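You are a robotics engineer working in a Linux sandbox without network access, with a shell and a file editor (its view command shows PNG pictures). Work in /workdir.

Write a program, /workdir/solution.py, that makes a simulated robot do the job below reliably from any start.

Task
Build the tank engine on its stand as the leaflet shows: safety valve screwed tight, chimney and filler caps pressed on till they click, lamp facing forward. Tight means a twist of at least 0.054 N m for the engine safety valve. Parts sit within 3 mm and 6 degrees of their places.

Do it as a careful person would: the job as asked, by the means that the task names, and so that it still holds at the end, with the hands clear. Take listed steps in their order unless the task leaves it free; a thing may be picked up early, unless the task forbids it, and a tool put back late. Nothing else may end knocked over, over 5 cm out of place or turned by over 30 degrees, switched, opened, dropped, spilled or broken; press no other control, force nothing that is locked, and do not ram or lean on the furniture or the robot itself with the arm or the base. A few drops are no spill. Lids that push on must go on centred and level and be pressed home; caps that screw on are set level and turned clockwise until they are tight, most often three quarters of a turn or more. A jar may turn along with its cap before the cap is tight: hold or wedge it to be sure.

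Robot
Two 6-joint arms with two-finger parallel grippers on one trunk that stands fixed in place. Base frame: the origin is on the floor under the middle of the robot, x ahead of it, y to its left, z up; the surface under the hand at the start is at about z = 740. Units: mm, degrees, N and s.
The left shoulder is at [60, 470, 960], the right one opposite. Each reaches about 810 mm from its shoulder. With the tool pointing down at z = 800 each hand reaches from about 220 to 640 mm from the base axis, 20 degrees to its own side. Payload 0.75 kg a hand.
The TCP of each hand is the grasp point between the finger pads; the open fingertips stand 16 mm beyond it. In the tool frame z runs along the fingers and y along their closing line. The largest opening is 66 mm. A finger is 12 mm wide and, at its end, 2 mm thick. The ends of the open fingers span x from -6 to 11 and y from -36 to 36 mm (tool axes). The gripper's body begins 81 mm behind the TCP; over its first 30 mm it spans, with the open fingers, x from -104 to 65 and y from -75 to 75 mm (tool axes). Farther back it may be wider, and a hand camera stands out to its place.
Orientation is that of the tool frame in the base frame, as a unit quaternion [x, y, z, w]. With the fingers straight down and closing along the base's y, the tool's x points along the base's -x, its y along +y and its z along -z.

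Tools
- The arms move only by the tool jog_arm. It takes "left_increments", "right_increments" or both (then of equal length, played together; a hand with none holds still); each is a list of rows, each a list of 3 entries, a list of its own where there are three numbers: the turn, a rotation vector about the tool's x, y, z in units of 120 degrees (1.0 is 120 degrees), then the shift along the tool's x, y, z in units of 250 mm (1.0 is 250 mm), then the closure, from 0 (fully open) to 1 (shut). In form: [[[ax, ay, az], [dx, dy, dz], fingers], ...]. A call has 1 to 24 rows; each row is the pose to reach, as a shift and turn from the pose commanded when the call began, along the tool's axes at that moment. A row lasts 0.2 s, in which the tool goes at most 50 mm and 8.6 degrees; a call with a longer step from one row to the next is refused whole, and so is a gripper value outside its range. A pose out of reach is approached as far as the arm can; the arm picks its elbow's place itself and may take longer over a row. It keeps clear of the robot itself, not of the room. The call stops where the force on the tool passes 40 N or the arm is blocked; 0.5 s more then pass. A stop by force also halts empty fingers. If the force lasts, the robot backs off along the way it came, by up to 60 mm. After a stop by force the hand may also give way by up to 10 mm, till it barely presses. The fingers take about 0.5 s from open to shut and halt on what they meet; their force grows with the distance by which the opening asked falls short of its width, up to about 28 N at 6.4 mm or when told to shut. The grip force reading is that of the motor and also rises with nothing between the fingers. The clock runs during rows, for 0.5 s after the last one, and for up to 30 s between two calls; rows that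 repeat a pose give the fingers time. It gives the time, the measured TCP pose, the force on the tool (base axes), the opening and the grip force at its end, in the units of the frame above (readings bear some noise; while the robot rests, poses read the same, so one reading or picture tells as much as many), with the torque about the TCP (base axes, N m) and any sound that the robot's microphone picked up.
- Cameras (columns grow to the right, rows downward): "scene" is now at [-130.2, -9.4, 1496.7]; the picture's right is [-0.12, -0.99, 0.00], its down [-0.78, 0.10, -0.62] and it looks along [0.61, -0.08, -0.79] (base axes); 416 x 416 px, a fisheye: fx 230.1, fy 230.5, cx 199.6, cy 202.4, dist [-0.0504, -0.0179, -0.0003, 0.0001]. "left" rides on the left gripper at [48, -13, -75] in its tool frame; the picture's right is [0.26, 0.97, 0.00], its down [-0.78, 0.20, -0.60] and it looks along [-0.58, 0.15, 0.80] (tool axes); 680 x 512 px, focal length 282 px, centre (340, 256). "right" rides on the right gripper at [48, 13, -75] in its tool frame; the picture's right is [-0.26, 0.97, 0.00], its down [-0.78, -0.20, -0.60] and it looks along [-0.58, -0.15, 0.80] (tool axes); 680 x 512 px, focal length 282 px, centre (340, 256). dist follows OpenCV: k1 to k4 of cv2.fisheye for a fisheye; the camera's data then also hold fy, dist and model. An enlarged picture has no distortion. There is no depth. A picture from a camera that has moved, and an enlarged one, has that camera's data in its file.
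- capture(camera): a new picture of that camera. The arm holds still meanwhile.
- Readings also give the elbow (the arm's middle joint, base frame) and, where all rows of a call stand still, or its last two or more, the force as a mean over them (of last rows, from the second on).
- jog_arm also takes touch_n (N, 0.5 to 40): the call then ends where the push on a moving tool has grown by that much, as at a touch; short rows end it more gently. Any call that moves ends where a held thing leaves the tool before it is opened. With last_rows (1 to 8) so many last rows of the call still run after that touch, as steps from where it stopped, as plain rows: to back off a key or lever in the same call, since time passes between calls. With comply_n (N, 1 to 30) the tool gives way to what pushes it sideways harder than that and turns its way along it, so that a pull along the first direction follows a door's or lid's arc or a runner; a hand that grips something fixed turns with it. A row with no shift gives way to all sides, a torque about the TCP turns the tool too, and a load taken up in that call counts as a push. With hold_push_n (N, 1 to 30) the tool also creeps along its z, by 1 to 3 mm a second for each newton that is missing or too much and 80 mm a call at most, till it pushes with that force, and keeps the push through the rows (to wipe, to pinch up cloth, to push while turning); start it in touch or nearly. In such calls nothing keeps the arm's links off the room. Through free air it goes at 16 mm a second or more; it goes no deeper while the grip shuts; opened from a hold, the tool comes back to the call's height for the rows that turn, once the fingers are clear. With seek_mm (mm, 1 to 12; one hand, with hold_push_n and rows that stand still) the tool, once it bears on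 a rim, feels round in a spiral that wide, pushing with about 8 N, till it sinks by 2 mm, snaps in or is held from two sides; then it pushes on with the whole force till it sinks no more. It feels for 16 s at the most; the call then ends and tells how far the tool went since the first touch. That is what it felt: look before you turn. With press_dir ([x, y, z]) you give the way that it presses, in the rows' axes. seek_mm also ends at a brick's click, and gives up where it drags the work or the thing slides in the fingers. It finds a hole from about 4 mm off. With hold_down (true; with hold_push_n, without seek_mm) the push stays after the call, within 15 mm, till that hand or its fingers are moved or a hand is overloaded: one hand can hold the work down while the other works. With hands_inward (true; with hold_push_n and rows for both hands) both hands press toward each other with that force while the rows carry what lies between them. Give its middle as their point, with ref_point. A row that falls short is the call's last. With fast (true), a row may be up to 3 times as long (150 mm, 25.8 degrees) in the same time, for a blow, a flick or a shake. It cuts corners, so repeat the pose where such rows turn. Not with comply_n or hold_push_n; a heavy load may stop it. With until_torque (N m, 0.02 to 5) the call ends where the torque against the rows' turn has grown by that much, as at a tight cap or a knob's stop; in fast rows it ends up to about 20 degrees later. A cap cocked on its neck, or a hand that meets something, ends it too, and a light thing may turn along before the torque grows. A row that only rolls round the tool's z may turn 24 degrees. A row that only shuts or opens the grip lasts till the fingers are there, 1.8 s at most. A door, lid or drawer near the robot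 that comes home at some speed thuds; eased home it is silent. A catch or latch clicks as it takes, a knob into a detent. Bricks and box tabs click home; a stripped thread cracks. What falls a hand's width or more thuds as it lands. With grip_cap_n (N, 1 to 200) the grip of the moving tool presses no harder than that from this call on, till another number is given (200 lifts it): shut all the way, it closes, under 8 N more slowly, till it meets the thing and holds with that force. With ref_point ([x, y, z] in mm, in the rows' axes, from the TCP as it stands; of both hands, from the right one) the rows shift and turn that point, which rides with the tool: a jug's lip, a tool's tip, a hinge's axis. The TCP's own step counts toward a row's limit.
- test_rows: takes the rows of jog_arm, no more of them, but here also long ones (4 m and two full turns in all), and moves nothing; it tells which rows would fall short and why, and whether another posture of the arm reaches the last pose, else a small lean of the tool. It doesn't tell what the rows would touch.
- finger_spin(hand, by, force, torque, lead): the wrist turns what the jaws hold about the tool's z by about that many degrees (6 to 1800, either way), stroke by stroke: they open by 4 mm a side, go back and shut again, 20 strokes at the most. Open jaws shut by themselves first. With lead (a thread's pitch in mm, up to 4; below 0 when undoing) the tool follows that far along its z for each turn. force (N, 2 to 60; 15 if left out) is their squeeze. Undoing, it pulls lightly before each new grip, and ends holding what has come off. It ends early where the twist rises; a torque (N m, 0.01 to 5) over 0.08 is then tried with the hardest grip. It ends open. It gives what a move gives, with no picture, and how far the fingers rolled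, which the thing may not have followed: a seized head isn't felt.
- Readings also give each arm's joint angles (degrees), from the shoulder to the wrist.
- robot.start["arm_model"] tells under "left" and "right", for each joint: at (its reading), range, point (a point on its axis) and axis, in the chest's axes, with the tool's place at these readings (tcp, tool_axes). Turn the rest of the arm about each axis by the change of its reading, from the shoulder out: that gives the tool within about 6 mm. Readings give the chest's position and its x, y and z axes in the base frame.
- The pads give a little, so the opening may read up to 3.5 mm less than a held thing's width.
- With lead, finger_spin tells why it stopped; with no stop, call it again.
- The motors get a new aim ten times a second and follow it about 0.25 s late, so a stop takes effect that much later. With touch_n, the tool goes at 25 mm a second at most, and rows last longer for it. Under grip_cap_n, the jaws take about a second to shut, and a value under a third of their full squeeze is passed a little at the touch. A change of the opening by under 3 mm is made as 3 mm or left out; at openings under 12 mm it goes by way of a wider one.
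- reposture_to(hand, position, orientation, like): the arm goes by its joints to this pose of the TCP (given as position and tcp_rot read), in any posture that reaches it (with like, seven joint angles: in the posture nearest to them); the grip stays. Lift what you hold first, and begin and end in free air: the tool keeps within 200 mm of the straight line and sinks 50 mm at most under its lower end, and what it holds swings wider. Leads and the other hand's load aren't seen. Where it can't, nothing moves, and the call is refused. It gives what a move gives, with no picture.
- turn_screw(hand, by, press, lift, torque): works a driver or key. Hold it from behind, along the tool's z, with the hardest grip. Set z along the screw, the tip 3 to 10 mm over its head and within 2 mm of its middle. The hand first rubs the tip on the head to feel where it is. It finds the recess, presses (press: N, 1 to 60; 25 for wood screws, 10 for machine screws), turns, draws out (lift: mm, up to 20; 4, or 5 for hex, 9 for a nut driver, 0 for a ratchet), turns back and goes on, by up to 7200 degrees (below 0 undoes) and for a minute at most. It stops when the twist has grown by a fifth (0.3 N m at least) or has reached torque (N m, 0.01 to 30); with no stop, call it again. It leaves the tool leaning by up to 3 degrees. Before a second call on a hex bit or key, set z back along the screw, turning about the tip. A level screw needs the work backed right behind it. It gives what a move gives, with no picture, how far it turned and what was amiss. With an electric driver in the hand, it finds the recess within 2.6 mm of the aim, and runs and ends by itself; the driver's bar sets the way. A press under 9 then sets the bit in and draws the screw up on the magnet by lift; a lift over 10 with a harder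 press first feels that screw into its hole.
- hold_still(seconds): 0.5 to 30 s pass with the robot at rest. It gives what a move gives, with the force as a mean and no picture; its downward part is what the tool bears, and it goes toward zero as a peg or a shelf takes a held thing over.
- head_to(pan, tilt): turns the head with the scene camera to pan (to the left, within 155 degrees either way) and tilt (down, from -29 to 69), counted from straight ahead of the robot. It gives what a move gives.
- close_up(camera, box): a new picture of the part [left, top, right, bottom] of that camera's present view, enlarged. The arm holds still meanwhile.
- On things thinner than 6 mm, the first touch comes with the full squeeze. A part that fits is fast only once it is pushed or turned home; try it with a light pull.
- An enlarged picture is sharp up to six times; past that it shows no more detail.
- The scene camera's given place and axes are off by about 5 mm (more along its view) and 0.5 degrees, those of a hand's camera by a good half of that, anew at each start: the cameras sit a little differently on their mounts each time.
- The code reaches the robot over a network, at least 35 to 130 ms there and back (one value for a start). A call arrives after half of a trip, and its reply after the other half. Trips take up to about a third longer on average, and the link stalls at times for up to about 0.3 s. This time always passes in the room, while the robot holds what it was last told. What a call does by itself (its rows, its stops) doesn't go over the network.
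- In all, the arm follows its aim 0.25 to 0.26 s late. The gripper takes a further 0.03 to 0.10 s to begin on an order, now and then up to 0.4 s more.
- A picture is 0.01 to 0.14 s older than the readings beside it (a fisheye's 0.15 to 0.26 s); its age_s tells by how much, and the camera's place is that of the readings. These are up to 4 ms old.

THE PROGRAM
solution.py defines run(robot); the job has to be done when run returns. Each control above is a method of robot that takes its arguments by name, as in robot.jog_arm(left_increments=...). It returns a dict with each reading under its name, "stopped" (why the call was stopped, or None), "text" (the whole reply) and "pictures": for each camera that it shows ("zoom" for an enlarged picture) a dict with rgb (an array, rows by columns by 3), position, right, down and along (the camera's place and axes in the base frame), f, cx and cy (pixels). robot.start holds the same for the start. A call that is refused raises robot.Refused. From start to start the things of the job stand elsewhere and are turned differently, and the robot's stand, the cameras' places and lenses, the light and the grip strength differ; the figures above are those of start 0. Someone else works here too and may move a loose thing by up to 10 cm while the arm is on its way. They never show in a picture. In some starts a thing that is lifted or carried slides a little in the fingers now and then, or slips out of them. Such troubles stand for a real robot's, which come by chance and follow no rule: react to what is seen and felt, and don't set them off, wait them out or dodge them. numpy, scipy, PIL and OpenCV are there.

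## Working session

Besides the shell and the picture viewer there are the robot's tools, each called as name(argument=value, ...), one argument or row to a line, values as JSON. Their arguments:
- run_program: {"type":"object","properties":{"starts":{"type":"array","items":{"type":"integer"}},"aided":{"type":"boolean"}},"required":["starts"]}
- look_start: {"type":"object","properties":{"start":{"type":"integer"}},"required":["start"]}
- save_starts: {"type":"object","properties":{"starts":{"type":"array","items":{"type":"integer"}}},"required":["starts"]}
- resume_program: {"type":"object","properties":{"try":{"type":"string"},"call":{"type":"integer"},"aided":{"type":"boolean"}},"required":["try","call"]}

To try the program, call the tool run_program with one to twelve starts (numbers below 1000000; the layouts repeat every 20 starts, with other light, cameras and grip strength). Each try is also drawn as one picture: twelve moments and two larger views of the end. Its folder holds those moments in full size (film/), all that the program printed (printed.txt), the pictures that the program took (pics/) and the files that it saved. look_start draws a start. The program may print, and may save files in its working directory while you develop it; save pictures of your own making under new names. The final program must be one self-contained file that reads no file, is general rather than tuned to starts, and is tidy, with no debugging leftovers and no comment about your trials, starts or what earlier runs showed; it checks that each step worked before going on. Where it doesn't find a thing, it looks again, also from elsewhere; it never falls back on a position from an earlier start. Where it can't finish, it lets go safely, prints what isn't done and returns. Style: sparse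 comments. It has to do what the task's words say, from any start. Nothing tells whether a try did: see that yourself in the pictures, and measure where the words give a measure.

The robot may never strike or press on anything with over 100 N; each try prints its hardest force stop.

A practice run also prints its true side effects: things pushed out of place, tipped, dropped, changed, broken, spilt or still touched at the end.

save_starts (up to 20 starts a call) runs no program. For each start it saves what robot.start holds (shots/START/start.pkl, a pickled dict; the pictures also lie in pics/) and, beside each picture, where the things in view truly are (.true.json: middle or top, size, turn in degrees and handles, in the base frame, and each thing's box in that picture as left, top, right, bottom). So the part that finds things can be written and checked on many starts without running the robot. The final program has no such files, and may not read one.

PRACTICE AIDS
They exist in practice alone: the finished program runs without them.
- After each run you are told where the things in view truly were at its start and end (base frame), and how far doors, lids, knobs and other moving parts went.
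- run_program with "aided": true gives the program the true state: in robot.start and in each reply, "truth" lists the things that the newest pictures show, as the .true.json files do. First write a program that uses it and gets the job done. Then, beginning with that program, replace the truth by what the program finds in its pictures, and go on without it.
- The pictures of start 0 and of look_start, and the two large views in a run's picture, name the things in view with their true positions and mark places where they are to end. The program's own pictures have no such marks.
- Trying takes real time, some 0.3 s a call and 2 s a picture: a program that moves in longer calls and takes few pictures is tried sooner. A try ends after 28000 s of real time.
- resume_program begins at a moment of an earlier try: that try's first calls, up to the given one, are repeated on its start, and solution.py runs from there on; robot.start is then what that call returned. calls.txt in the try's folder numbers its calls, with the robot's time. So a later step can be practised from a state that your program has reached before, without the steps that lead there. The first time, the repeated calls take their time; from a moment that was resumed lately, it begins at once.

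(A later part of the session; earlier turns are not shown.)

```bash
cd /workdir && cat /tmp/ed.py; cat /tmp/loads.py; python3 /tmp/loads.py 032 | head -40; head -5 runs/032_start29/calls.txt | cut -c1-300; cat runs/032_start29/printed.txt | head -20; sed -n 1,60p dev/dv.py
```

```text
def sub(f,a,b,n=1):
    f='/workdir/src/'+f+'.py' if '/' not in f else f
    s=open(f).read(); assert s.count(a)>=1,(f,a); open(f,'w').write(s.replace(a,b) if n==0 else s.replace(a,b,n))
import re,glob,numpy as np,collections,sys
D=collections.defaultdict(list)
for f in sorted(glob.glob('runs/%s_*/trace.txt'%sys.argv[1])+glob.glob('runs/%s_*/*/trace.txt'%sys.argv[1])):
    for l in open(f):
        m=re.match(r'\d+ \d+s   load (.*?) (True|False) m (\S+) sh \S+ \[(.*?)\]',l)
        if m: D[m[1]].append([float(m[3])]+list(eval(m[4])))
for k,v in D.items():
    v=np.array(v); print('%-11s n%3d m %.2f'%(k,len(v),np.median(v[:,0])),'med|.|',np.median(np.abs(v[:,1:]),0).round(1),'p90',np.percentile(np.abs(v[:,1:]),90,0).round(1))
chimney     n 54 m 0.70 med|.| [0.2 0.  0.2 0.3 0.3 0.2] p90 [0.9 0.2 0.9 0.8 1.1 0.6]
smokebox    n 46 m 0.77 med|.| [0.2 0.1 0.2 0.2 0.3 0.2] p90 [0.6 0.2 1.  1.3 1.6 0.8]
lamp        n 48 m 0.77 med|.| [0.1 0.  0.1 0.3 0.1 1. ] p90 [0.5 0.2 0.6 1.9 0.7 4.5]
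wheelset    n 59 m 0.72 med|.| [0.2 0.1 0.1 0.2 0.2 0.1] p90 [0.9 0.1 1.2 0.6 1.7 0.4]
chassis     n 26 m 0.82 med|.| [0.1 0.1 0.1 0.1 0.1 0.1] p90 [0.3 0.2 0.2 0.4 0.4 0.2]
toolbox     n 28 m 0.79 med|.| [0.4 0.  0.4 0.2 1.8 0.1] p90 [0.9 0.2 1.4 0.3 3.7 0.3]
tank        n 67 m 0.80 med|.| [0.2 0.1 0.3 0.4 0.4 0.1] p90 [1.  0.5 1.3 1.4 2.1 0.8]
boiler      n 88 m 0.79 med|.| [0.5 0.2 0.6 0.4 0.5 0.3] p90 [11.3  1.3  4.6  2.9 14.3  3. ]
valve       n 31 m 0.59 med|.| [0.2 0.1 0.2 0.8 0.5 0.6] p90 [0.8 0.3 1.  2.3 3.4 2.3]
sand dome   n 16 m 0.80 med|.| [0.2 0.1 0.4 0.1 0.2 0.2] p90 [0.4 0.2 0.8 0.5 0.6 0.3]
steam dome  n 18 m 0.76 med|.| [0.1 0.  0.2 0.1 0.2 0.2] p90 [0.5 0.1 1.7 1.2 1.4 0.6]
bunker      n 37 m 0.73 med|.| [0.3 0.1 0.6 0.2 0.5 0.1] p90 [1.9 0.4 2.  1.2 1.4 0.5]
gas tank    n 27 m 0.67 med|.| [0.1 0.1 0.3 0.1 0.2 0.2] p90 [0.4 0.2 0.7 0.4 0.4 0.3]
cab         n 28 m 0.70 med|.| [0.2 0.1 0.1 0.2 0.1 0.1] p90 [1.2 0.7 1.1 0.8 0.3 0.7]
roof        n 23 m 0.78 med|.| [0.2 0.1 0.1 0.3 0.2 0.1] p90 [0.5 0.2 1.  0.8 0.9 0.3]
cap         n 64 m 0.73 med|.| [0.1 0.1 0.2 0.1 0.2 0.1] p90 [0.5 0.2 0.9 0.5 0.8 0.3]
1 0.8 s reposture_to
2 4.5 s jog_arm
3 5.2 s reposture_to
4 7.8 s jog_arm
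5 9.0 s head_to
undone []
import sys,pickle,time,json,glob,os
os.environ['OMP_NUM_THREADS']=os.environ['OPENBLAS_NUM_THREADS']='1'
sys.path.insert(0,'/workdir/src')
from d_vision import *
np.set_printoptions(linewidth=200,suppress=True,precision=2)
NAMES={'wheelset':'wheelset','engine chassis':'chassis','side tank':'tank','smokebox':'smokebox','engine boiler':'boiler','gas tank':'gas tank','engine cab':'cab','coal bunker':'bunker','cab roof':'roof','steam dome':'steam dome','sand dome':'sand dome','head lamp':'lamp','footplate toolbox':'toolbox','engine safety valve':'valve','engine chimney':'chimney','filler cap':'cap'}
def campose(pic): return frame(Rotation.from_matrix(np.array([pic[k] for k in('right','down','along')]).T).as_matrix(),pic['position'])
def mkview(pic,cam,screens=()): return View(pic['rgb'],pic['f'],(pic['cx'],pic['cy']),cam,screens)
def hand_bodies(h,width=66,T=np.eye(4)):
    tool=Body('palm',SHAPES['palm'],T); cam=Camera(camera_mount(h),tool)
    F=[Body('finger',SHAPES['finger'],shift(0,width/2,0),tool),Body('finger',SHAPES['other finger'],shift(0,-width/2,0),tool)]
    return tool,cam,F
def draw(view,bodies,others=(),scale=1,crop=None,match=True,count=900,gamma=.75,size=None):
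    im=view.levels[0]; o=np.zeros(2)
    if crop is not None:
        uv=view.project(apply(crop.T,crop.shape.corners)); c=(uv.min(0)+uv.max(0))/2; r=(uv.max(0)-uv.min(0)).max()*.6+4
        o=c-r; scale=size/(2*r)
        im=cv2.warpAffine(im,np.array([[scale,0,-(o[0]-.5)*scale-.5],[0,scale,-(o[1]-.5)*scale-.5]]),(size,size),flags=cv2.INTER_CUBIC)
    elif scale!=1: im=cv2.resize(im,None,fx=scale,fy=scale,interpolation=cv2.INTER_CUBIC)
    im=(255*(im/255.)**gamma).astype(np.uint8).copy()
    for l in outlines([view],bodies,others,1,count):
        b=l.edges.match(np.zeros(len(l.points)),.8)[1]
        for (u,v),w in zip((view.project(l.points)-o)*scale-.5,b):
            if abs(u)<5000 and abs(v)<5000: cv2.circle(im,(int(u*8),int(v*8)),8,(0,255,255) if w>.5 else (255,0,255),-1,cv2.LINE_AA,3)
    return im
def save(im,f='/workdir/v/a.png'): cv2.imwrite(f,im[:,:,::-1])
def grid(ims,cols,labels=None):
    h=max(i.shape[0] for i in ims); w=max(i.shape[1] for i in ims); ims=[np.pad(i,((0,h-i.shape[0]),(0,w-i.shape[1]),(0,0))) for i in ims]
    for i,t in zip(ims,labels or []): cv2.putText(i,str(t),(3,14),0,.5,(255,255,0),1,cv2.LINE_AA)
    while len(ims)%cols: ims.append(ims[0]*0)
    return np.vstack([np.hstack(ims[i:i+cols]) for i in range(0,len(ims),cols)])
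def truths(L):
    T={}
    for l in L:
        t=l.get('truth') or []
        for x in (t['things'] if isinstance(t,dict) else t):
            if x['name'] in NAMES: T.setdefault((NAMES[x['name']],*np.round(np.array(x['centre'][:2])/8).tolist()),x)
    return list(T.values())
def truth_body(x,az=0):
    k=NAMES[x['name']]; s=SHAPES[k]; R=about('z',x['yaw']+180)
    if k!='wheelset' and x['tilt']>1: R=rot(x['tilt']*np.array([np.cos(np.radians(az)),np.sin(np.radians(az)),0]))@R
    return Body(k,s,frame(R,np.array(x['centre'])-R@s.middle))
def support(views,seen,others=(),count=200):
    L=outlines(views,seen,others,1.2,count)
    return sum(l.borne_out(1.5) for l in L)/max(1e-9,sum(l.spacing.sum() for l in L))
def watchdog(seconds):
    import faulthandler; faulthandler.dump_traceback_later(seconds,exit=True,file=open('watchdog.txt','w'))
LOG=[]
def experiment(seconds):
    def wrap(f):
        def run(robot):
            import traceback; watchdog(seconds)
            try: f(robot)
            except Exception: print(traceback.format_exc()[-900:])
            finally: pickle.dump(LOG,open('log.pkl','wb'))
        return run
    return wrap
```

```bash
cd /workdir && grep -n "bunker" runs/032_start29/trace.txt | cut -c1-190 | head -60; grep -n "^def \|^class \|^    def " src/d_vision.py src/e_search.py src/b_shape.py src/c_models.py
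```

```text
3:16 9s found ['chassis', 'cab', 'boiler', 'tank', 'tank', 'roof', 'smokebox', 'bunker', 'gas tank', 'wheelset', 'wheelset', 'chimney', 'steam dome', 'toolbox', 'sand dome', 'valve', 'lamp',
44:63 84s   exam bunker True m 0.81 sh 1.00 [-0.2, -0.5, -0.4, -1.3, -1.4, -0.5] up 0.96 riv [] truth-me [1.9, -0.6, -0.7] t16 y84.0
602:651 1142s  plan bunker right cost 0.49 final tilts 4 20 w 18.50 0.1s
604:655 1148s   exam bunker True m 0.84 sh 1.00 [-2.0, 0.5, 2.4, -0.9, 1.3, 0.9] up 0.97 riv [] truth-me [2.9, -1.2, -4.1] t15 y85.0
610:660 1156s     follow bunker [0.9, 0.6, 0.2] q3 117 F 6
611:662 1156s   load bunker True m 0.74 sh 1.00 [-1.7, -0.2, 0.6, 1.7, 0.1, 0.7] w 18.20 truth-me [1.7, -0.6, -2.5] t16 y85.0
612:662 1156s  plan bunker right cost 0.25 final tilts 5 20 w 18.20 0.0s
613:664 1163s     follow bunker [-1.2, -0.6, -0.2] q3 80 F 11
614:666 1163s   load bunker False m 0.71 sh 1.00 [3.6, 0.1, 0.7, 0.0, 0.2, 0.0] w 18.20 truth-me [-1.9, -2.3, -3.5] t3 y-90.0
615:666 1163s  plan bunker right cost 0.25 final tilts 20 19 w 18.20 0.0s
616:667 1164s     follow bunker [0.7, -0.7, 0.9] q3 80 F 11
617:669 1164s   load bunker True m 0.69 sh 1.00 [1.7, -0.0, 0.7, 0.0, 0.1, 0.0] w 18.20 truth-me [-4.6, -2.1, -3.2] t3 y-90.0
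618:670 1166s     follow bunker [-0.7, -0.5, 0.2] q3 80 F 11
619:671 1168s     follow bunker [0.2, 0.0, 0.4] q3 81 F 4
622:675 1173s     follow bunker [2.7, 0.3, 6.2] q3 82 F 8
623:676 1175s     follow bunker [-0.5, 2.4, 6.3] q3 81 F 12
624:677 1177s     follow bunker [2.1, 0.9, 6.3] q3 83 F 9
625:678 1179s     follow bunker [-0.5, 4.3, 6.5] q3 81 F 8
626:679 1181s     follow bunker [2.6, 1.0, 5.8] q3 83 F 5
627:680 1183s     follow bunker [1.0, 0.8, 5.9] q3 80 F 9
628:681 1186s     follow bunker [3.1, -0.6, 6.4] q3 83 F 12
629:682 1188s     follow bunker [0.7, 2.1, 6.0] q3 80 F 10
631:683 1190s     follow bunker [-0.0, -0.8, 0.4] q3 80 F 12
632:683 1190s >>> bunker: the bunker didn't go down
633:683 1190s  plan bunker right cost 0.25 final tilts 19 19 w 18.20 0.0s
634:684 1191s     follow bunker [-0.8, -0.3, 0.2] q3 80 F 11
635:686 1191s   load bunker True m 0.71 sh 1.00 [2.1, 0.0, 0.7, 0.0, -0.2, 0.1] w 18.20 truth-me [-6.4, -2.6, -2.9] t3 y-90.0
636:687 1193s     follow bunker [-0.1, 0.2, 0.2] q3 81 F 13
637:688 1194s     follow bunker [0.6, -0.3, 0.7] q3 82 F 4
638:689 1196s     follow bunker [-1.3, -0.1, -1.0] q3 81 F 6
639:690 1197s     follow bunker [-0.2, 0.0, -0.5] q3 82 F 3
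642:693 1201s     follow bunker [1.4, 0.2, 5.8] q3 83 F 10
643:694 1203s     follow bunker [0.2, 4.2, 6.0] q3 82 F 9
644:695 1205s     follow bunker [1.9, -1.0, 5.7] q3 83 F 12
645:696 1207s     follow bunker [0.3, 3.5, 5.8] q3 82 F 12
646:697 1209s     follow bunker [2.4, -2.0, 5.8] q3 83 F 12
647:698 1212s     follow bunker [0.6, 3.4, 5.9] q3 82 F 12
648:699 1214s     follow bunker [1.4, -1.9, 5.6] q3 83 F 10
649:700 1217s     follow bunker [-0.1, 3.0, 5.8] q3 82 F 11
651:701 1218s     follow bunker [-1.5, -0.9, -1.2] q3 81 F 6
652:701 1218s >>> bunker: the bunker didn't go down
653:701 1218s  plan bunker right cost 4.66 stage [ 457. -294.  748.] tilts 19 20 w 17.90 0.8s
654:702 1222s     follow bunker [-0.7, -0.6, 0.0] q3 105 F 3
655:704 1222s   load bunker False m 0.74 sh 1.00 [-7.5, 0.0, -2.7, -0.1, 0.1, 0.2] w 17.90 truth-me [0.5, -2.4, -3.3] t2 y-130.0
656:704 1222s  plan bunker right cost 4.65 stage [ 457. -294.  748.] tilts 20 20 w 17.90 0.8s
657:705 1224s     follow bunker [-0.6, -0.8, -0.6] q3 105 F 8
658:707 1224s   load bunker True m 0.74 sh 1.00 [-0.0, -0.0, -0.1, 0.0, -0.4, -0.0] w 17.90 truth-me [0.9, -1.7, -4.0] t2 y-130.0
659:708 1226s     follow bunker [-0.0, -0.2, 0.2] q3 105 F 3
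663:713 1234s  plan bunker right cost 0.40 final tilts 10 10 w 18.50 0.1s
666:717 1241s   exam bunker True m 0.83 sh 1.00 [-1.2, -1.3, 0.2, -3.2, 3.7, 0.0] up 1.00 riv [] truth-me [2.0, -1.0, -3.8] t0 y-130.0
672:722 1248s     follow bunker [-1.4, 0.5, -0.1] q3 89 F 5
673:724 1248s   load bunker True m 0.79 sh 1.00 [-0.6, -0.5, 0.4, 1.8, -0.5, 0.8] w 18.20 truth-me [1.2, -1.4, -2.3] t2 y-130.0
674:724 1248s  plan bunker right cost 0.20 final tilts 12 11 w 18.20 0.0s
675:726 1256s     follow bunker [-0.4, -1.3, -0.4] q3 71 F 11
676:728 1256s   load bunker True m 0.64 sh 1.00 [0.2, 0.0, -0.3, 0.2, 0.5, 0.1] w 18.20 truth-me [1.3, -2.9, -2.9] t4 y90.0
677:729 1257s     follow bunker [-1.3, -1.1, -0.9] q3 69 F 12
678:730 1259s     follow bunker [0.1, -0.7, -0.3] q3 70 F 4
679:731 1260s     follow bunker [-0.9, 0.3, 0.5] q3 69 F 5
680:732 1262s     follow bunker [-0.1, 0.2, 0.8] q3 70 F 3
686:743 1273s SEATED bunker m 0.79 [-0.8, -0.7, -1.3] [-0.3, 0.3, 0.3] hd -89 views 2 truth-me [1.6, -1.7, -0.1] t0 y90.0 cpu 134 wall 2291
src/d_vision.py:40:def tone(rgb):
src/d_vision.py:45:def paint_table():
src/d_vision.py:63:def shade(rgb):
src/d_vision.py:68:def paint_chance(rgb, paint):
src/d_vision.py:72:class Camera(Body):
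src/d_vision.py:73:    def __init__(self, local, carrier=None):
src/d_vision.py:78:class View:
src/d_vision.py:81:    def __init__(self, rgb, f, centre, camera, screens=()):
src/d_vision.py:87:    def eye(self):
src/d_vision.py:90:    def frozen(self):
src/d_vision.py:96:    def shows(self, body, others):
src/d_vision.py:101:    def project(self, points):
src/d_vision.py:106:    def rays(self, uv):
src/d_vision.py:110:    def holds(self, uv, margin=2):
src/d_vision.py:113:    def colours(self, uv, step=1.0):
src/d_vision.py:125:class Edges(namedtuple("Edges", "offsets weights step noise worth")):
src/d_vision.py:128:    def chances(self, moved, blur):
src/d_vision.py:132:    def match(self, moved, blur):
src/d_vision.py:139:class Outline:
src/d_vision.py:142:    def __init__(self, body, view, others, count):
src/d_vision.py:178:    def search(self, reach):
src/d_vision.py:207:    def borne_out(self, blur=1.0):
src/d_vision.py:211:    def lever(self, body):
src/d_vision.py:217:def leeway(shift_mm, turn_deg, axes=np.eye(3)):
src/d_vision.py:223:def offset(body, T):
src/d_vision.py:228:def nudge(body, change):
src/d_vision.py:232:def outlines(views, seen, others, reach, count):
src/d_vision.py:243:def fit(views, seen, free, others=(), reaches=(4, 2, 1), count=260, homes=None, guesses=0):
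src/d_vision.py:279:def edge_support(views, seen, others):
src/d_vision.py:288:def evidence(views, body, others):
src/e_search.py:9:def sphere(count):
src/e_search.py:19:def hull_corners(shape):
src/e_search.py:24:def centre_of_mass(shape):
src/e_search.py:30:def rests(shape):
src/e_search.py:44:def faces_in_sight(shape, count=64):
src/e_search.py:60:class Canvas:
src/e_search.py:63:    def __init__(self, view, bodies, step):
src/e_search.py:73:    def add(self, body):
src/e_search.py:88:    def score(self, shape, R, middles):
src/e_search.py:102:    def seeds(self, shape, level, allowed, count):
src/e_search.py:115:    def poses_near(self, shape, seed, level, count=3000):
src/e_search.py:136:    def distinct(R, scores, count, apart):
src/e_search.py:144:def gap_below(body, grounds):
src/e_search.py:152:def set_down(body, eye, grounds):
src/e_search.py:159:def alike(kind, A, B, distance, turn):
src/e_search.py:165:def misturn(kind, A, B):
src/e_search.py:170:def nearest_twin(kind, T, near):
src/e_search.py:177:def symmetries(kind, steps):
src/e_search.py:184:def look_alikes(body):
src/e_search.py:197:def likelihood(body, others):
src/e_search.py:208:def spin(views, body, others, span, step):
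src/e_search.py:218:def polish(view, body, others, grounds):
src/e_search.py:237:def ranked(found):
src/e_search.py:246:def search(canvas, kind, others, grounds, level, allowed, seeds=5):
src/e_search.py:263:def mosaic(tiles, camera, f, low, high):
src/e_search.py:279:def find_bench(view, level):
src/e_search.py:311:def balance_by_board(view, bench, others):
src/e_search.py:320:def find_leaflet(canvas, bench):
src/b_shape.py:6:def box(x0, x1, y0, y1, z0, z1):
src/b_shape.py:10:def lathe(profile, at=(0, 0, 0), axis="z", sides=28):
src/b_shape.py:18:def prism(outline, lo, hi, axis="y"):
src/b_shape.py:23:class Shape:
src/b_shape.py:26:    def __init__(self, pieces, bevel=0.0):
src/b_shape.py:65:    def depth(self, points, within=1e3):
src/b_shape.py:74:    def cast(self, eye, points):
src/b_shape.py:94:    def skin(self, count):
src/b_shape.py:111:class Body:
src/b_shape.py:114:    def __init__(self, kind, shape, local, carrier=None):
src/b_shape.py:119:    def T(self):
src/b_shape.py:123:    def T(self, T):
src/b_shape.py:127:    def middle(self):
src/b_shape.py:130:    def at(self, T):
src/b_shape.py:133:    def rides_on(self, other):
src/b_shape.py:137:def first_hit(eye, points, bodies):
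src/b_shape.py:152:def in_sight(eye, points, bodies, slack=0.4):
src/c_models.py:12:def holes(radius, *places):
src/c_models.py:16:def bench():
src/c_models.py:34:def table():
src/c_models.py:38:def leaflet():
src/c_models.py:42:def wheelset():
src/c_models.py:51:def chassis():
src/c_models.py:66:def toolbox():
src/c_models.py:70:def tank():
src/c_models.py:76:def lamp():
src/c_models.py:83:def smokebox():
src/c_models.py:92:def boiler():
src/c_models.py:104:def valve():
src/c_models.py:111:def sand_dome():
src/c_models.py:117:def steam_dome():
src/c_models.py:122:def bunker():
src/c_models.py:126:def gas_tank():
src/c_models.py:131:def cab():
src/c_models.py:145:def roof():
src/c_models.py:151:def cap():
src/c_models.py:156:def chimney():
src/c_models.py:161:def finger():
src/c_models.py:169:def palm():
src/c_models.py:175:def shroud():
src/c_models.py:181:def platform():
```

```bash
cd /workdir && python3 dev/show.py 032 29 662 666 686 704; sed -n 122,126p src/c_models.py; sed -n 139,312p src/d_vision.py
```

```text
def bunker():
    return [(box(-9.25, 9.25, -30.0, 30.0, 0, 36.0), GREEN), (box(-8, 8, -29, 29, 36.0, 39.5), COAL)] + holes(3.2, (0, 18), (0, -18))


def gas_tank():
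class Outline:
    """Even samples of the edges that a body shows to a camera."""

    def __init__(self, body, view, others, count):
        shape, T = body.shape, body.T
        eye = apply(inv(T), view.eye)
        start, run = shape.segments[:, 0], shape.segments[:, 1] - shape.segments[:, 0]
        facing = np.einsum("nkj,nj->nk", shape.sides, eye - start) > 0
        k = np.flatnonzero(np.where(shape.sharp, facing.any(1), facing[:, 0] != facing[:, 1]))
        k = k[view.holds(view.project(apply(T, start[k] + run[k] / 2)))]
        ray = start[k] - eye
        length = np.cumsum(norm(np.cross(run[k], ray)) / np.sum(ray * ray, 1))
        total = length[-1] if len(k) else 0
        count = min(count, int(total * view.f / 2))
        place = (np.arange(count) + 0.5) / max(count, 1) * total
        i = np.searchsorted(length, place)
        k, share = k[i], 1 - (length[i] - place) / np.diff(length, prepend=0)[i]
        points = start[k] + run[k] * share[:, None] + shape.inset[k]
        across = unit(np.cross(run[k], points - eye))
        across *= np.where(np.einsum("nkj,nj->n", shape.sides[k], across) < 0, -1, 1)[:, None]
        distance = norm(points - eye)
        both = points - shape.inset[k] + across * np.array([-0.1, 0.1])[:, None, None]
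        hit, face = (x.reshape(2, -1) for x in shape.cast(eye, both.reshape(-1, 3)))
        paints = np.where(face < 0, -1, shape.face_paints[face])
        behind = (hit[1] - 1) * distance
        flush = np.sum(shape.face_normals[face[0]] * shape.face_normals[face[1]], 1) > 0.75
        seam = flush & (paints[0] == paints[1]) & (behind < 1.5)
        keep = np.flatnonzero((behind > -1) & (face[0] >= 0) & ~seam & (paints != COAL).all(0))
        points = apply(T, points[keep])
        hit, paint = first_hit(view.eye, apply(T, both[1, keep]), others)
        beyond = (hit - 1) * distance[keep]
        outer = np.where(beyond < behind[keep], paint, paints[1, keep])
        clear = (beyond > -1) & view.holds(view.project(points), 3)
        keep = keep[clear]
        self.body, self.view, self.segment, self.share = body, view, k[keep], share[keep]
        self.points, self.across, self.distance = points[clear], across[keep] @ T[:3, :3].T, distance[keep]
        self.inner, self.outer = paints[0, keep], outer[clear]
        self.spacing = total / max(count, 1) * self.distance

    def search(self, reach):
        """Looks across each sample for the three likeliest edges: their offsets (mm) and weights."""
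        view, n = self.view, len(self.points)
        uv = view.project(self.points)
        sideways = view.project(self.points + 0.1 * self.across) * 10 - uv * 10
        tangent = unit(np.cross(self.across, self.points - view.eye))
        lengthways = view.project(self.points + 0.1 * tangent) * 10 - uv * 10
        pixel = 1 / norm(sideways)
        step = np.maximum(reach * self.distance / np.median(self.distance) / 10, 0.7 * pixel)
        grid = (uv[:, None, None] + np.arange(-14, 15)[:, None] * (sideways * step[:, None])[:, None, None]
                + np.array([-1.5, 0, 1.5])[:, None, None] * (lengthways * step[:, None])[:, None, None])
        rgb = view.colours(grid, np.median(step / pixel))
        mean = (rgb[:, 0] + rgb[:, 1] + rgb[:, 2]) / 3
        line = mean @ TONE_AXES.T
        slope = norm(line[:, 4:] + 2 * line[:, 3:-1] - 2 * line[:, 1:-3] - line[:, :-4]) / 3
        skew = norm((rgb[:, 2, 3:-3] - rgb[:, 0, 3:-3]) @ TONE_AXES.T) * 0.8
        before, here, after = slope[:, :-2], slope[:, 1:-1], slope[:, 2:]
        faint = 0.055 * (line[:, :-6, 0] + line[:, 6:, 0] + 40)
        weight = (here > before) * (here >= after) * here ** 2 / (here ** 2 + faint ** 2)
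        weight *= (here ** 2 / (here ** 2 + skew ** 2 + 1e-9)) ** 2 * view.holds(grid[:, 1, 3:-3])
        own = paint_chance(mean, self.inner[:, None])
        weight *= (0.2 + 0.8 * own[:, :-6]) * (1 - 0.7 * own[:, 6:] * (self.inner != self.outer)[:, None])
        best = np.arange(n)[:, None], np.argsort(-weight, 1)[:, :3]
        fine = (before - after)[best] / np.minimum(2 * (before - 2 * here + after)[best], -1e-9)
        self.edges = Edges((best[1] - 11 + np.clip(fine, -1, 1)) * step[:, None], weight[best], step,
                           np.hypot(0.1, np.maximum(0.4 * pixel, 0.3 * step)),
                           np.minimum(self.spacing / 3, 1) * np.minimum(0.7 / pixel, 1) ** 3)
        return self

    def borne_out(self, blur=1.0):
        """The length of the edges that lie where they should."""
        return self.spacing @ self.edges.match(np.zeros(len(self.points)), blur)[1]

    def lever(self, body):
        """How far the samples move across for a shift (mm) and a turn (degrees) of a body."""
        sign = self.body.rides_on(body) - self.view.camera.rides_on(body)
        return sign * np.hstack([self.across, np.radians(np.cross(self.points - body.middle, self.across))])


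def leeway(shift_mm, turn_deg, axes=np.eye(3)):
    """Covariance of a pose, from spreads along some axes."""
    basis = np.kron(np.eye(2), axes)
    return basis @ np.diag(np.r_[np.broadcast_to(shift_mm, 3), np.broadcast_to(turn_deg, 3)] ** 2.0) @ basis.T


def offset(body, T):
    """Shift of a body's middle, and its turn, from another pose of it."""
    return np.r_[body.middle - body.at(T).middle, rotvec(body.T[:3, :3] @ T[:3, :3].T)]


def nudge(body, change):
    body.T = shift(change[:3]) @ turned(body.T, rot(change[3:]), body.middle)


def outlines(views, seen, others, reach, count):
    found = []
    for view in views:
        for body in seen:
            screens = [b for b in (*seen, *others, *view.screens) if b is not body]
            line = Outline(body, view, screens, count)
            if len(line.points) > 5:
                found.append(line.search(reach))
    return found


def fit(views, seen, free, others=(), reaches=(4, 2, 1), count=260, homes=None, guesses=0):
    """Moves the free bodies, each within its leeway, till the edges of the seen ones lie on those in the views.

    Of so many guesses the best are followed up. Returns the covariance of each free body's pose."""
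    bodies = list(free)
    homes = {body: body.local for body in bodies} | (homes or {})
    spread = block_diag(*[free[body] for body in bodies])
    prior = np.linalg.inv(spread)
    for reach in reaches:
        lines = outlines(views, seen, others, reach, count)
        if not lines:
            break
        edges = Edges(*[np.concatenate([getattr(line.edges, name) for line in lines]) for name in Edges._fields])
        lever = np.vstack([np.hstack([line.lever(body) for body in bodies]) for line in lines])
        away = np.concatenate([offset(b, b.carrier.T @ homes[b] if b.carrier else homes[b]) for b in bodies])

        def merit(changes, blur):
            seen_so = np.log(edges.chances(changes @ lever.T, blur).sum(-1) + 0.06) @ edges.worth
            return seen_so - 0.5 * np.sum((changes + away) @ prior * (changes + away), -1)

        changes = np.zeros((1, len(prior)))
        if guesses:
            tries = 1.5 * RANDOM.multivariate_normal(np.zeros(len(prior)), spread, guesses) - away
            changes = np.vstack([changes, tries[np.argsort(-merit(tries, 2.5))[:11]]])
        for blur in (5, 3.5, 2.5, 1.7, 1.2, 0.8, 0.8)[2 if guesses else 0:]:
            offsets, belief = edges.match(changes @ lever.T, blur)
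            pulls = lever.T * (belief * edges.worth / (edges.noise ** 2 + (0.5 * blur * edges.step) ** 2))[:, None]
            normals = prior + pulls @ lever
            changes = np.linalg.solve(normals, pulls @ offsets[..., None] - (prior @ away)[:, None])[..., 0]
        best, guesses = np.argmax(merit(changes, 1)), 0
        spread = np.linalg.inv(normals[best])
        for k, body in enumerate(bodies):
            nudge(body, changes[best, 6 * k:6 * k + 6])
    return {body: spread[6 * k:6 * k + 6, 6 * k:6 * k + 6] for k, body in enumerate(bodies)}


def edge_support(views, seen, others):
    """The share of some bodies' edges that the pictures bear out."""
    lines = outlines(views, seen, others, 1.2, 200)
    return sum(line.borne_out(1.5) for line in lines) / (sum(line.spacing.sum() for line in lines) + 1e-9)


Evidence = namedtuple("Evidence", "total match share")


def evidence(views, body, others):
    """How much speaks for a body at its pose, how well it matches (0 to 1) and how much of it is in sight."""
    points, normals, piece, area = body.shape.skin(1500)
    points, normals, paints = apply(body.T, points), normals @ body.T[:3, :3].T, body.shape.paints[piece]
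    total, painted, edged, share = 0.0, np.zeros(2), np.zeros(2), 0.0
    for view in views:
        screens = [b for b in (*others, *view.screens) if b is not body]
        facing = np.sum(normals * unit(view.eye - points), 1)
        i = np.flatnonzero(facing > 0.15)
        i = i[in_sight(view.eye, points[i], [body])]
        hit, behind = first_hit(view.eye, points[i], screens)
        uv = view.project(points[i])
        weight = facing[i] * area * (hit > 1 - 1.5 / norm(points[i] - view.eye)) * view.holds(uv)
        share = max(share, weight.sum() / (facing[i].sum() * area + 1e-9))
        if weight.sum() == 0:
            continue
        rgb = view.colours(uv[:, None])[:, 0]
        own = paint_chance(rgb, paints[i])
        rare = (np.bincount(paints[i], facing[i]) / facing[i].sum() + 0.03)[paints[i]] ** -0.5
        total += weight * rare @ (own - 0.5 * paint_chance(rgb, behind) - 0.35) / 3
        painted += weight @ own, weight.sum()
        for line in outlines([view], [body], screens, 1.2, 300):
            total += line.borne_out() - 0.4 * line.spacing.sum()
            edged += line.borne_out(), line.spacing.sum()
    return Evidence(total, np.sqrt(painted[0] * edged[0] / (painted[1] * edged[1] + 1e-9)), share)
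```

View /workdir/v/a.png

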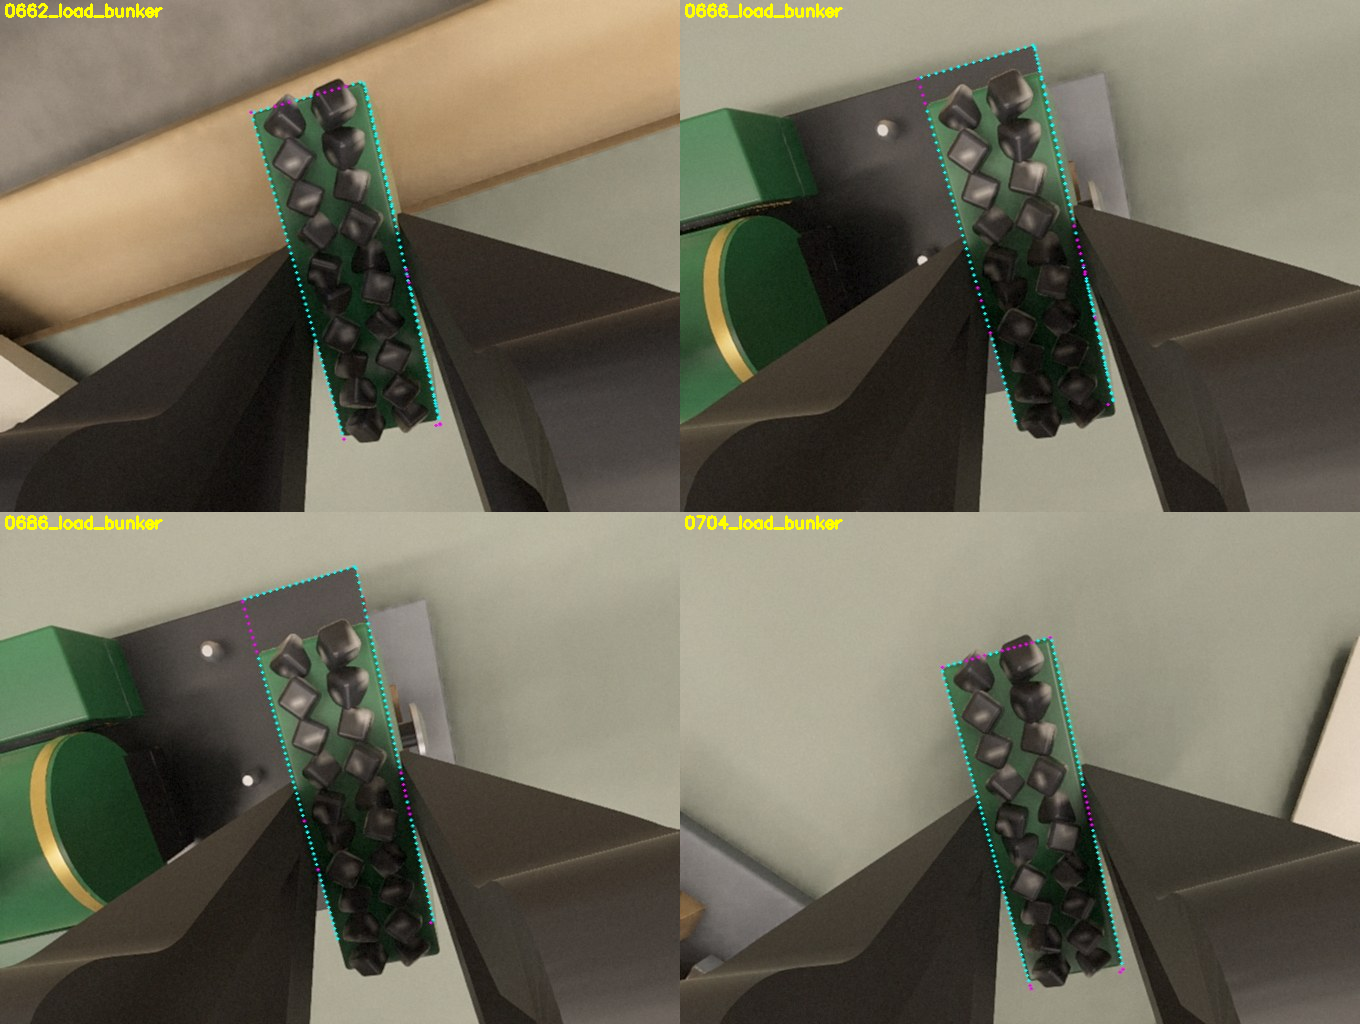

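```bash
cd /workdir && cat dev/replay.py; sed -n 72,137p src/d_vision.py; sed -n 137,153p src/b_shape.py; sed -n 144,236p src/e_search.py; ls /tmp/*.py | head -80
```

```text
from hook import *
import re
def rundir(r,s): return glob.glob('/workdir/runs/%03d_start%s'%(int(r),s))[0]
@cache
def picmap(d):
    F=sorted((f for f in glob.glob(d+'/pics/*.json') if not os.path.basename(f).startswith('000') and 'true' not in f),key=lambda f:int(os.path.basename(f).split('_')[0]))
    N=[int(l.split()[0]) for l in open(d+'/calls.txt') if 'capture' in l or 'close_up' in l]
    return dict(zip(N[::-1],F[::-1]))
def picture(d,n):
    f=picmap(d)[n]; p=json.load(open(f)); p['rgb']=cv2.imread(f[:-4]+'png')[:,:,::-1].copy(); p['name']=f.split('_')[-1][:-5]; return p
def looks(r,s):
    d=rundir(r,s)
    for f in sorted(glob.glob(d+'/s/*_look.pkl')):
        n=int(os.path.basename(f)[:4]); B=restore(f); p=picture(d,n); arm=B.scene.arms[HANDS.index(p['name'])]; arm.picture=p
        yield n,B,arm,view_of(p,arm.camera,arm.fingers)
def zoomed(d,n,arm):
    z=picture(d,n); c=Camera(frame((inv(pose_of(arm.picture))@pose_of(z))[:3,:3]),arm.camera); c.balance=arm.camera.balance; return view_of(z,c,arm.fingers)
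class Camera(Body):
    def __init__(self, local, carrier=None):
        super().__init__("camera", None, local, carrier)
        self.balance = np.ones(3, np.float32)


class View:
    """A pinhole picture, the camera that took it and what else stood in its way."""

    def __init__(self, rgb, f, centre, camera, screens=()):
        self.levels, self.f, self.centre = [rgb], f, np.array(centre, float)
        self.camera, self.screens = camera, list(screens)
        self.size = np.array(rgb.shape[1::-1])

    @property
    def eye(self):
        return self.camera.T[:3, 3]

    def frozen(self):
        """The same view, no longer moving with the hand."""
        camera = Camera(self.camera.T)
        camera.balance = self.camera.balance
        return View(self.levels[0], self.f, self.centre, camera, [body.at(body.T) for body in self.screens])

    def shows(self, body, others):
        """The share of a body that is in the picture and not hidden."""
        points = apply(body.T, body.shape.skin(60)[0])
        return np.mean(self.holds(self.project(points), 8) & in_sight(self.eye, points, [*others, *self.screens], 3))

    def project(self, points):
        T = self.camera.T
        c = (points - T[:3, 3]) @ T[:3, :3]
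        return c[..., :2] / np.maximum(c[..., 2:], 1e-3) * self.f + self.centre

    def rays(self, uv):
        flat = (np.asarray(uv, float) - self.centre) / self.f
        return unit(np.insert(flat, 2, 1, -1) @ self.camera.T[:3, :3].T)

    def holds(self, uv, margin=2):
        return np.all((uv > margin) & (uv < self.size - margin), -1)

    def colours(self, uv, step=1.0):
        """Colours at a grid of pixels that lie about a step apart."""
        level = int(np.clip(np.log2(step * 1.2), 0, 4))
        while len(self.levels) <= level:
            self.levels.append(cv2.pyrDown(self.levels[-1]))
        at = ((uv - 0.5) / 2 ** level).astype(np.float32).reshape(len(uv), -1, 2)
        rgb = cv2.remap(self.levels[level], at, None, cv2.INTER_LINEAR, borderMode=cv2.BORDER_REPLICATE)
        return rgb.reshape(uv.shape[:-1] + (3,)) * self.camera.balance


# ---------------------------------------------------------------- fitting bodies to the edges in pictures

class Edges(namedtuple("Edges", "offsets weights step noise worth")):
    """For each sample of an outline, the likeliest edges across it in a picture."""

    def chances(self, moved, blur):
        width = np.maximum(blur * self.step, 1.3 * self.noise)
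        return self.weights * np.exp(-0.5 * ((self.offsets - moved[..., None]) / width[:, None]) ** 2)

    def match(self, moved, blur):
        """The likely offset of each sample's edge, and the belief in it, once the samples have moved."""
        chances = self.chances(moved, blur)
        total = chances.sum(-1)
        return np.sum(chances * self.offsets, -1) / (total + 1e-12), total / (total + 0.06)

def first_hit(eye, points, bodies):
    """How far along the rays from eye to points a body is met, and its paint there."""
    hit, paint = np.full(len(points), np.inf), np.full(len(points), -1)
    rays = unit(points - eye)
    for body in bodies:
        to = body.middle - eye
        i = np.flatnonzero(to @ to - np.maximum(rays @ to, 0) ** 2 < body.shape.radius ** 2)
        if len(i):
            back = inv(body.T)
            t, face = body.shape.cast(apply(back, eye), apply(back, points[i]))
            nearer = t < hit[i]
            hit[i[nearer]], paint[i[nearer]] = t[nearer], body.shape.face_paints[face[nearer]]
    return hit, paint


def in_sight(eye, points, bodies, slack=0.4):
    return first_hit(eye, points, bodies)[0] > 1 - slack / norm(points - eye)
def gap_below(body, grounds):
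    """How far a body stands off what it could lie on; an upright valve's stub may be in a hole."""
    points = np.vstack([body.shape.skin(1500)[0], hull_corners(body.shape)])
    if body.kind == "valve" and body.T[2, 2] > 0.9:
        points = points[points[:, 2] > -0.2]
    return min(ground.shape.depth(apply(inv(ground.T) @ body.T, points), 60).min() for ground in grounds)


def set_down(body, eye, grounds):
    """Slides a body along the line of sight till it touches the ground."""
    ray = unit(body.middle - eye)
    for _ in range(4):
        body.T = shift(ray * np.clip(gap_below(body, grounds) / -ray[2], -25, 25)) @ body.T


def alike(kind, A, B, distance, turn):
    """Whether two poses of a part are near each other, but for its symmetry."""
    middle = SHAPES[kind].middle
    return norm(apply(A, middle) - apply(B, middle)) < distance and norm(misturn(kind, A, B)) < turn


def misturn(kind, A, B):
    """The least turn from pose A to one that looks like B."""
    return rotvec(nearest_twin(kind, B, A)[:3, :3] @ A[:3, :3].T)


def nearest_twin(kind, T, near):
    """Of the poses of a part that its symmetry makes the same as T, the one most like near."""
    twins = T @ symmetries(kind, 360)
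    return twins[np.argmax(np.sum(twins[:, :3, :3] * near[:3, :3], (1, 2)))]


@cache
def symmetries(kind, steps):
    spins = np.arange(steps) * 360 / steps
    if kind == "wheelset":
        return frame(np.vstack([about("y", spins), HALF_TURN @ about("y", spins)]))
    return frame(about("z", spins if kind in ROUND else [0, 180] if kind in TWO_WAY else [0]))


def look_alikes(body):
    """Other turns of a part about its middle that have nearly the same outline."""
    turns = [about("x", 180)] if body.kind == "lamp" else [HALF_TURN, about("x", 180), about("y", 180)]
    if body.kind in ("smokebox", "boiler", "toolbox"):
        turns += [about("z" if body.kind == "smokebox" else "x", a) for a in (90, 270)]
    poses = [body.T]
    others = [body.T @ turned(np.eye(4), R, body.shape.middle) for R in turns]
    for T in others + [turned(body.T, swing(body.T[:3, 2], UP), body.middle)]:
        if not any(alike(body.kind, T, other, 5, 10) for other in poses):
            poses.append(T)
    return poses[1:]


def likelihood(body, others):
    """A share to add to the evidence for a pose: less where it would fall over or is upside down, more where it is upright."""
    points = apply(body.T, np.vstack([body.shape.skin(1500)[0], hull_corners(body.shape)]))
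    near = [other for other in others if norm(other.middle - body.middle) < other.shape.radius + body.shape.radius]
    feet = points[sum(other.shape.depth(apply(inv(other.T), points), 4) < 2 for other in near) > np.zeros(len(points)), :2]
    feet -= apply(body.T, centre_of_mass(body.shape))[:2]
    overhang = -(feet @ about("z", np.arange(0, 360, 15))[:, :2, 0].T).max(0).min() if len(feet) else 10
    upright = np.trunc(body.T[2, 2] / 0.99) * (body.kind != "wheelset")
    return 0.1 * upright - np.clip(0.03 * (overhang - 1), 0, 0.25)


def spin(views, body, others, span, step):
    """Turns a part about its own axis to where it matches best."""
    angles = np.arange(-span, span + 1, step)
    poses = body.T @ frame(about("z", angles))
    totals = np.array([evidence(views, body.at(T), others).total for T in poses])
    totals -= np.minimum(np.abs(angles) / 8, 5) + 20 * (poses[:, 2, 0] < -0.6) * (body.carrier is None)
    near = np.abs(angles - angles[totals.argmax()]) < min(1.5 * step, 8)
    body.T = body.T @ frame(about("z", np.average(angles[near], weights=np.exp((totals[near] - totals.max()) / 2))))


def polish(view, body, others, grounds):
    """Fits a part to a view, lying flat on any grounds if it nearly does; returns the evidence for it, and the part."""
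    for reaches in ((0.07 * body.shape.radius + 2.5, 2.5), (2, 1.2)):
        ups = rests(body.shape)[0][:, 2] @ body.T[:3, :3].T
        up = ups[np.argmax(ups[:, 2])]
        flat = bool(grounds) and angle(up, UP) < (12 if reaches[0] > 2 else 3)
        if flat:
            body.T = turned(body.T, swing(up, UP), body.middle)
        if grounds:
            set_down(body, view.eye, grounds)
        across = swing(UP, unit(body.middle - view.eye))
        fit([view], [body], {body: block_diag(leeway([4, 4, 1], 1, across)[:3, :3], np.diag([9, 9, 64]) * (1 if flat else 3))},
            others, reaches, 120)
        if body.kind == "lamp":
            spin([view], body, others, *((180, 20) if reaches[0] > 2 else (16, 4)))
    found = evidence([view], body, others)
    return found._replace(total=found.total + min(abs(found.total), 150) * likelihood(body, others)), body


/tmp/a.py
/tmp/bg.py
/tmp/cf.py
/tmp/cf2.py
/tmp/cf3.py
/tmp/e1.py
/tmp/e2.py
/tmp/e3.py
/tmp/e4.py
/tmp/ed.py
/tmp/loads.py
/tmp/p.py
/tmp/packed.py
/tmp/prof.py
/tmp/t.py
/tmp/txt.py
/tmp/vt.py
/tmp/w2.py
/tmp/w3.py
/tmp/w4.py
```

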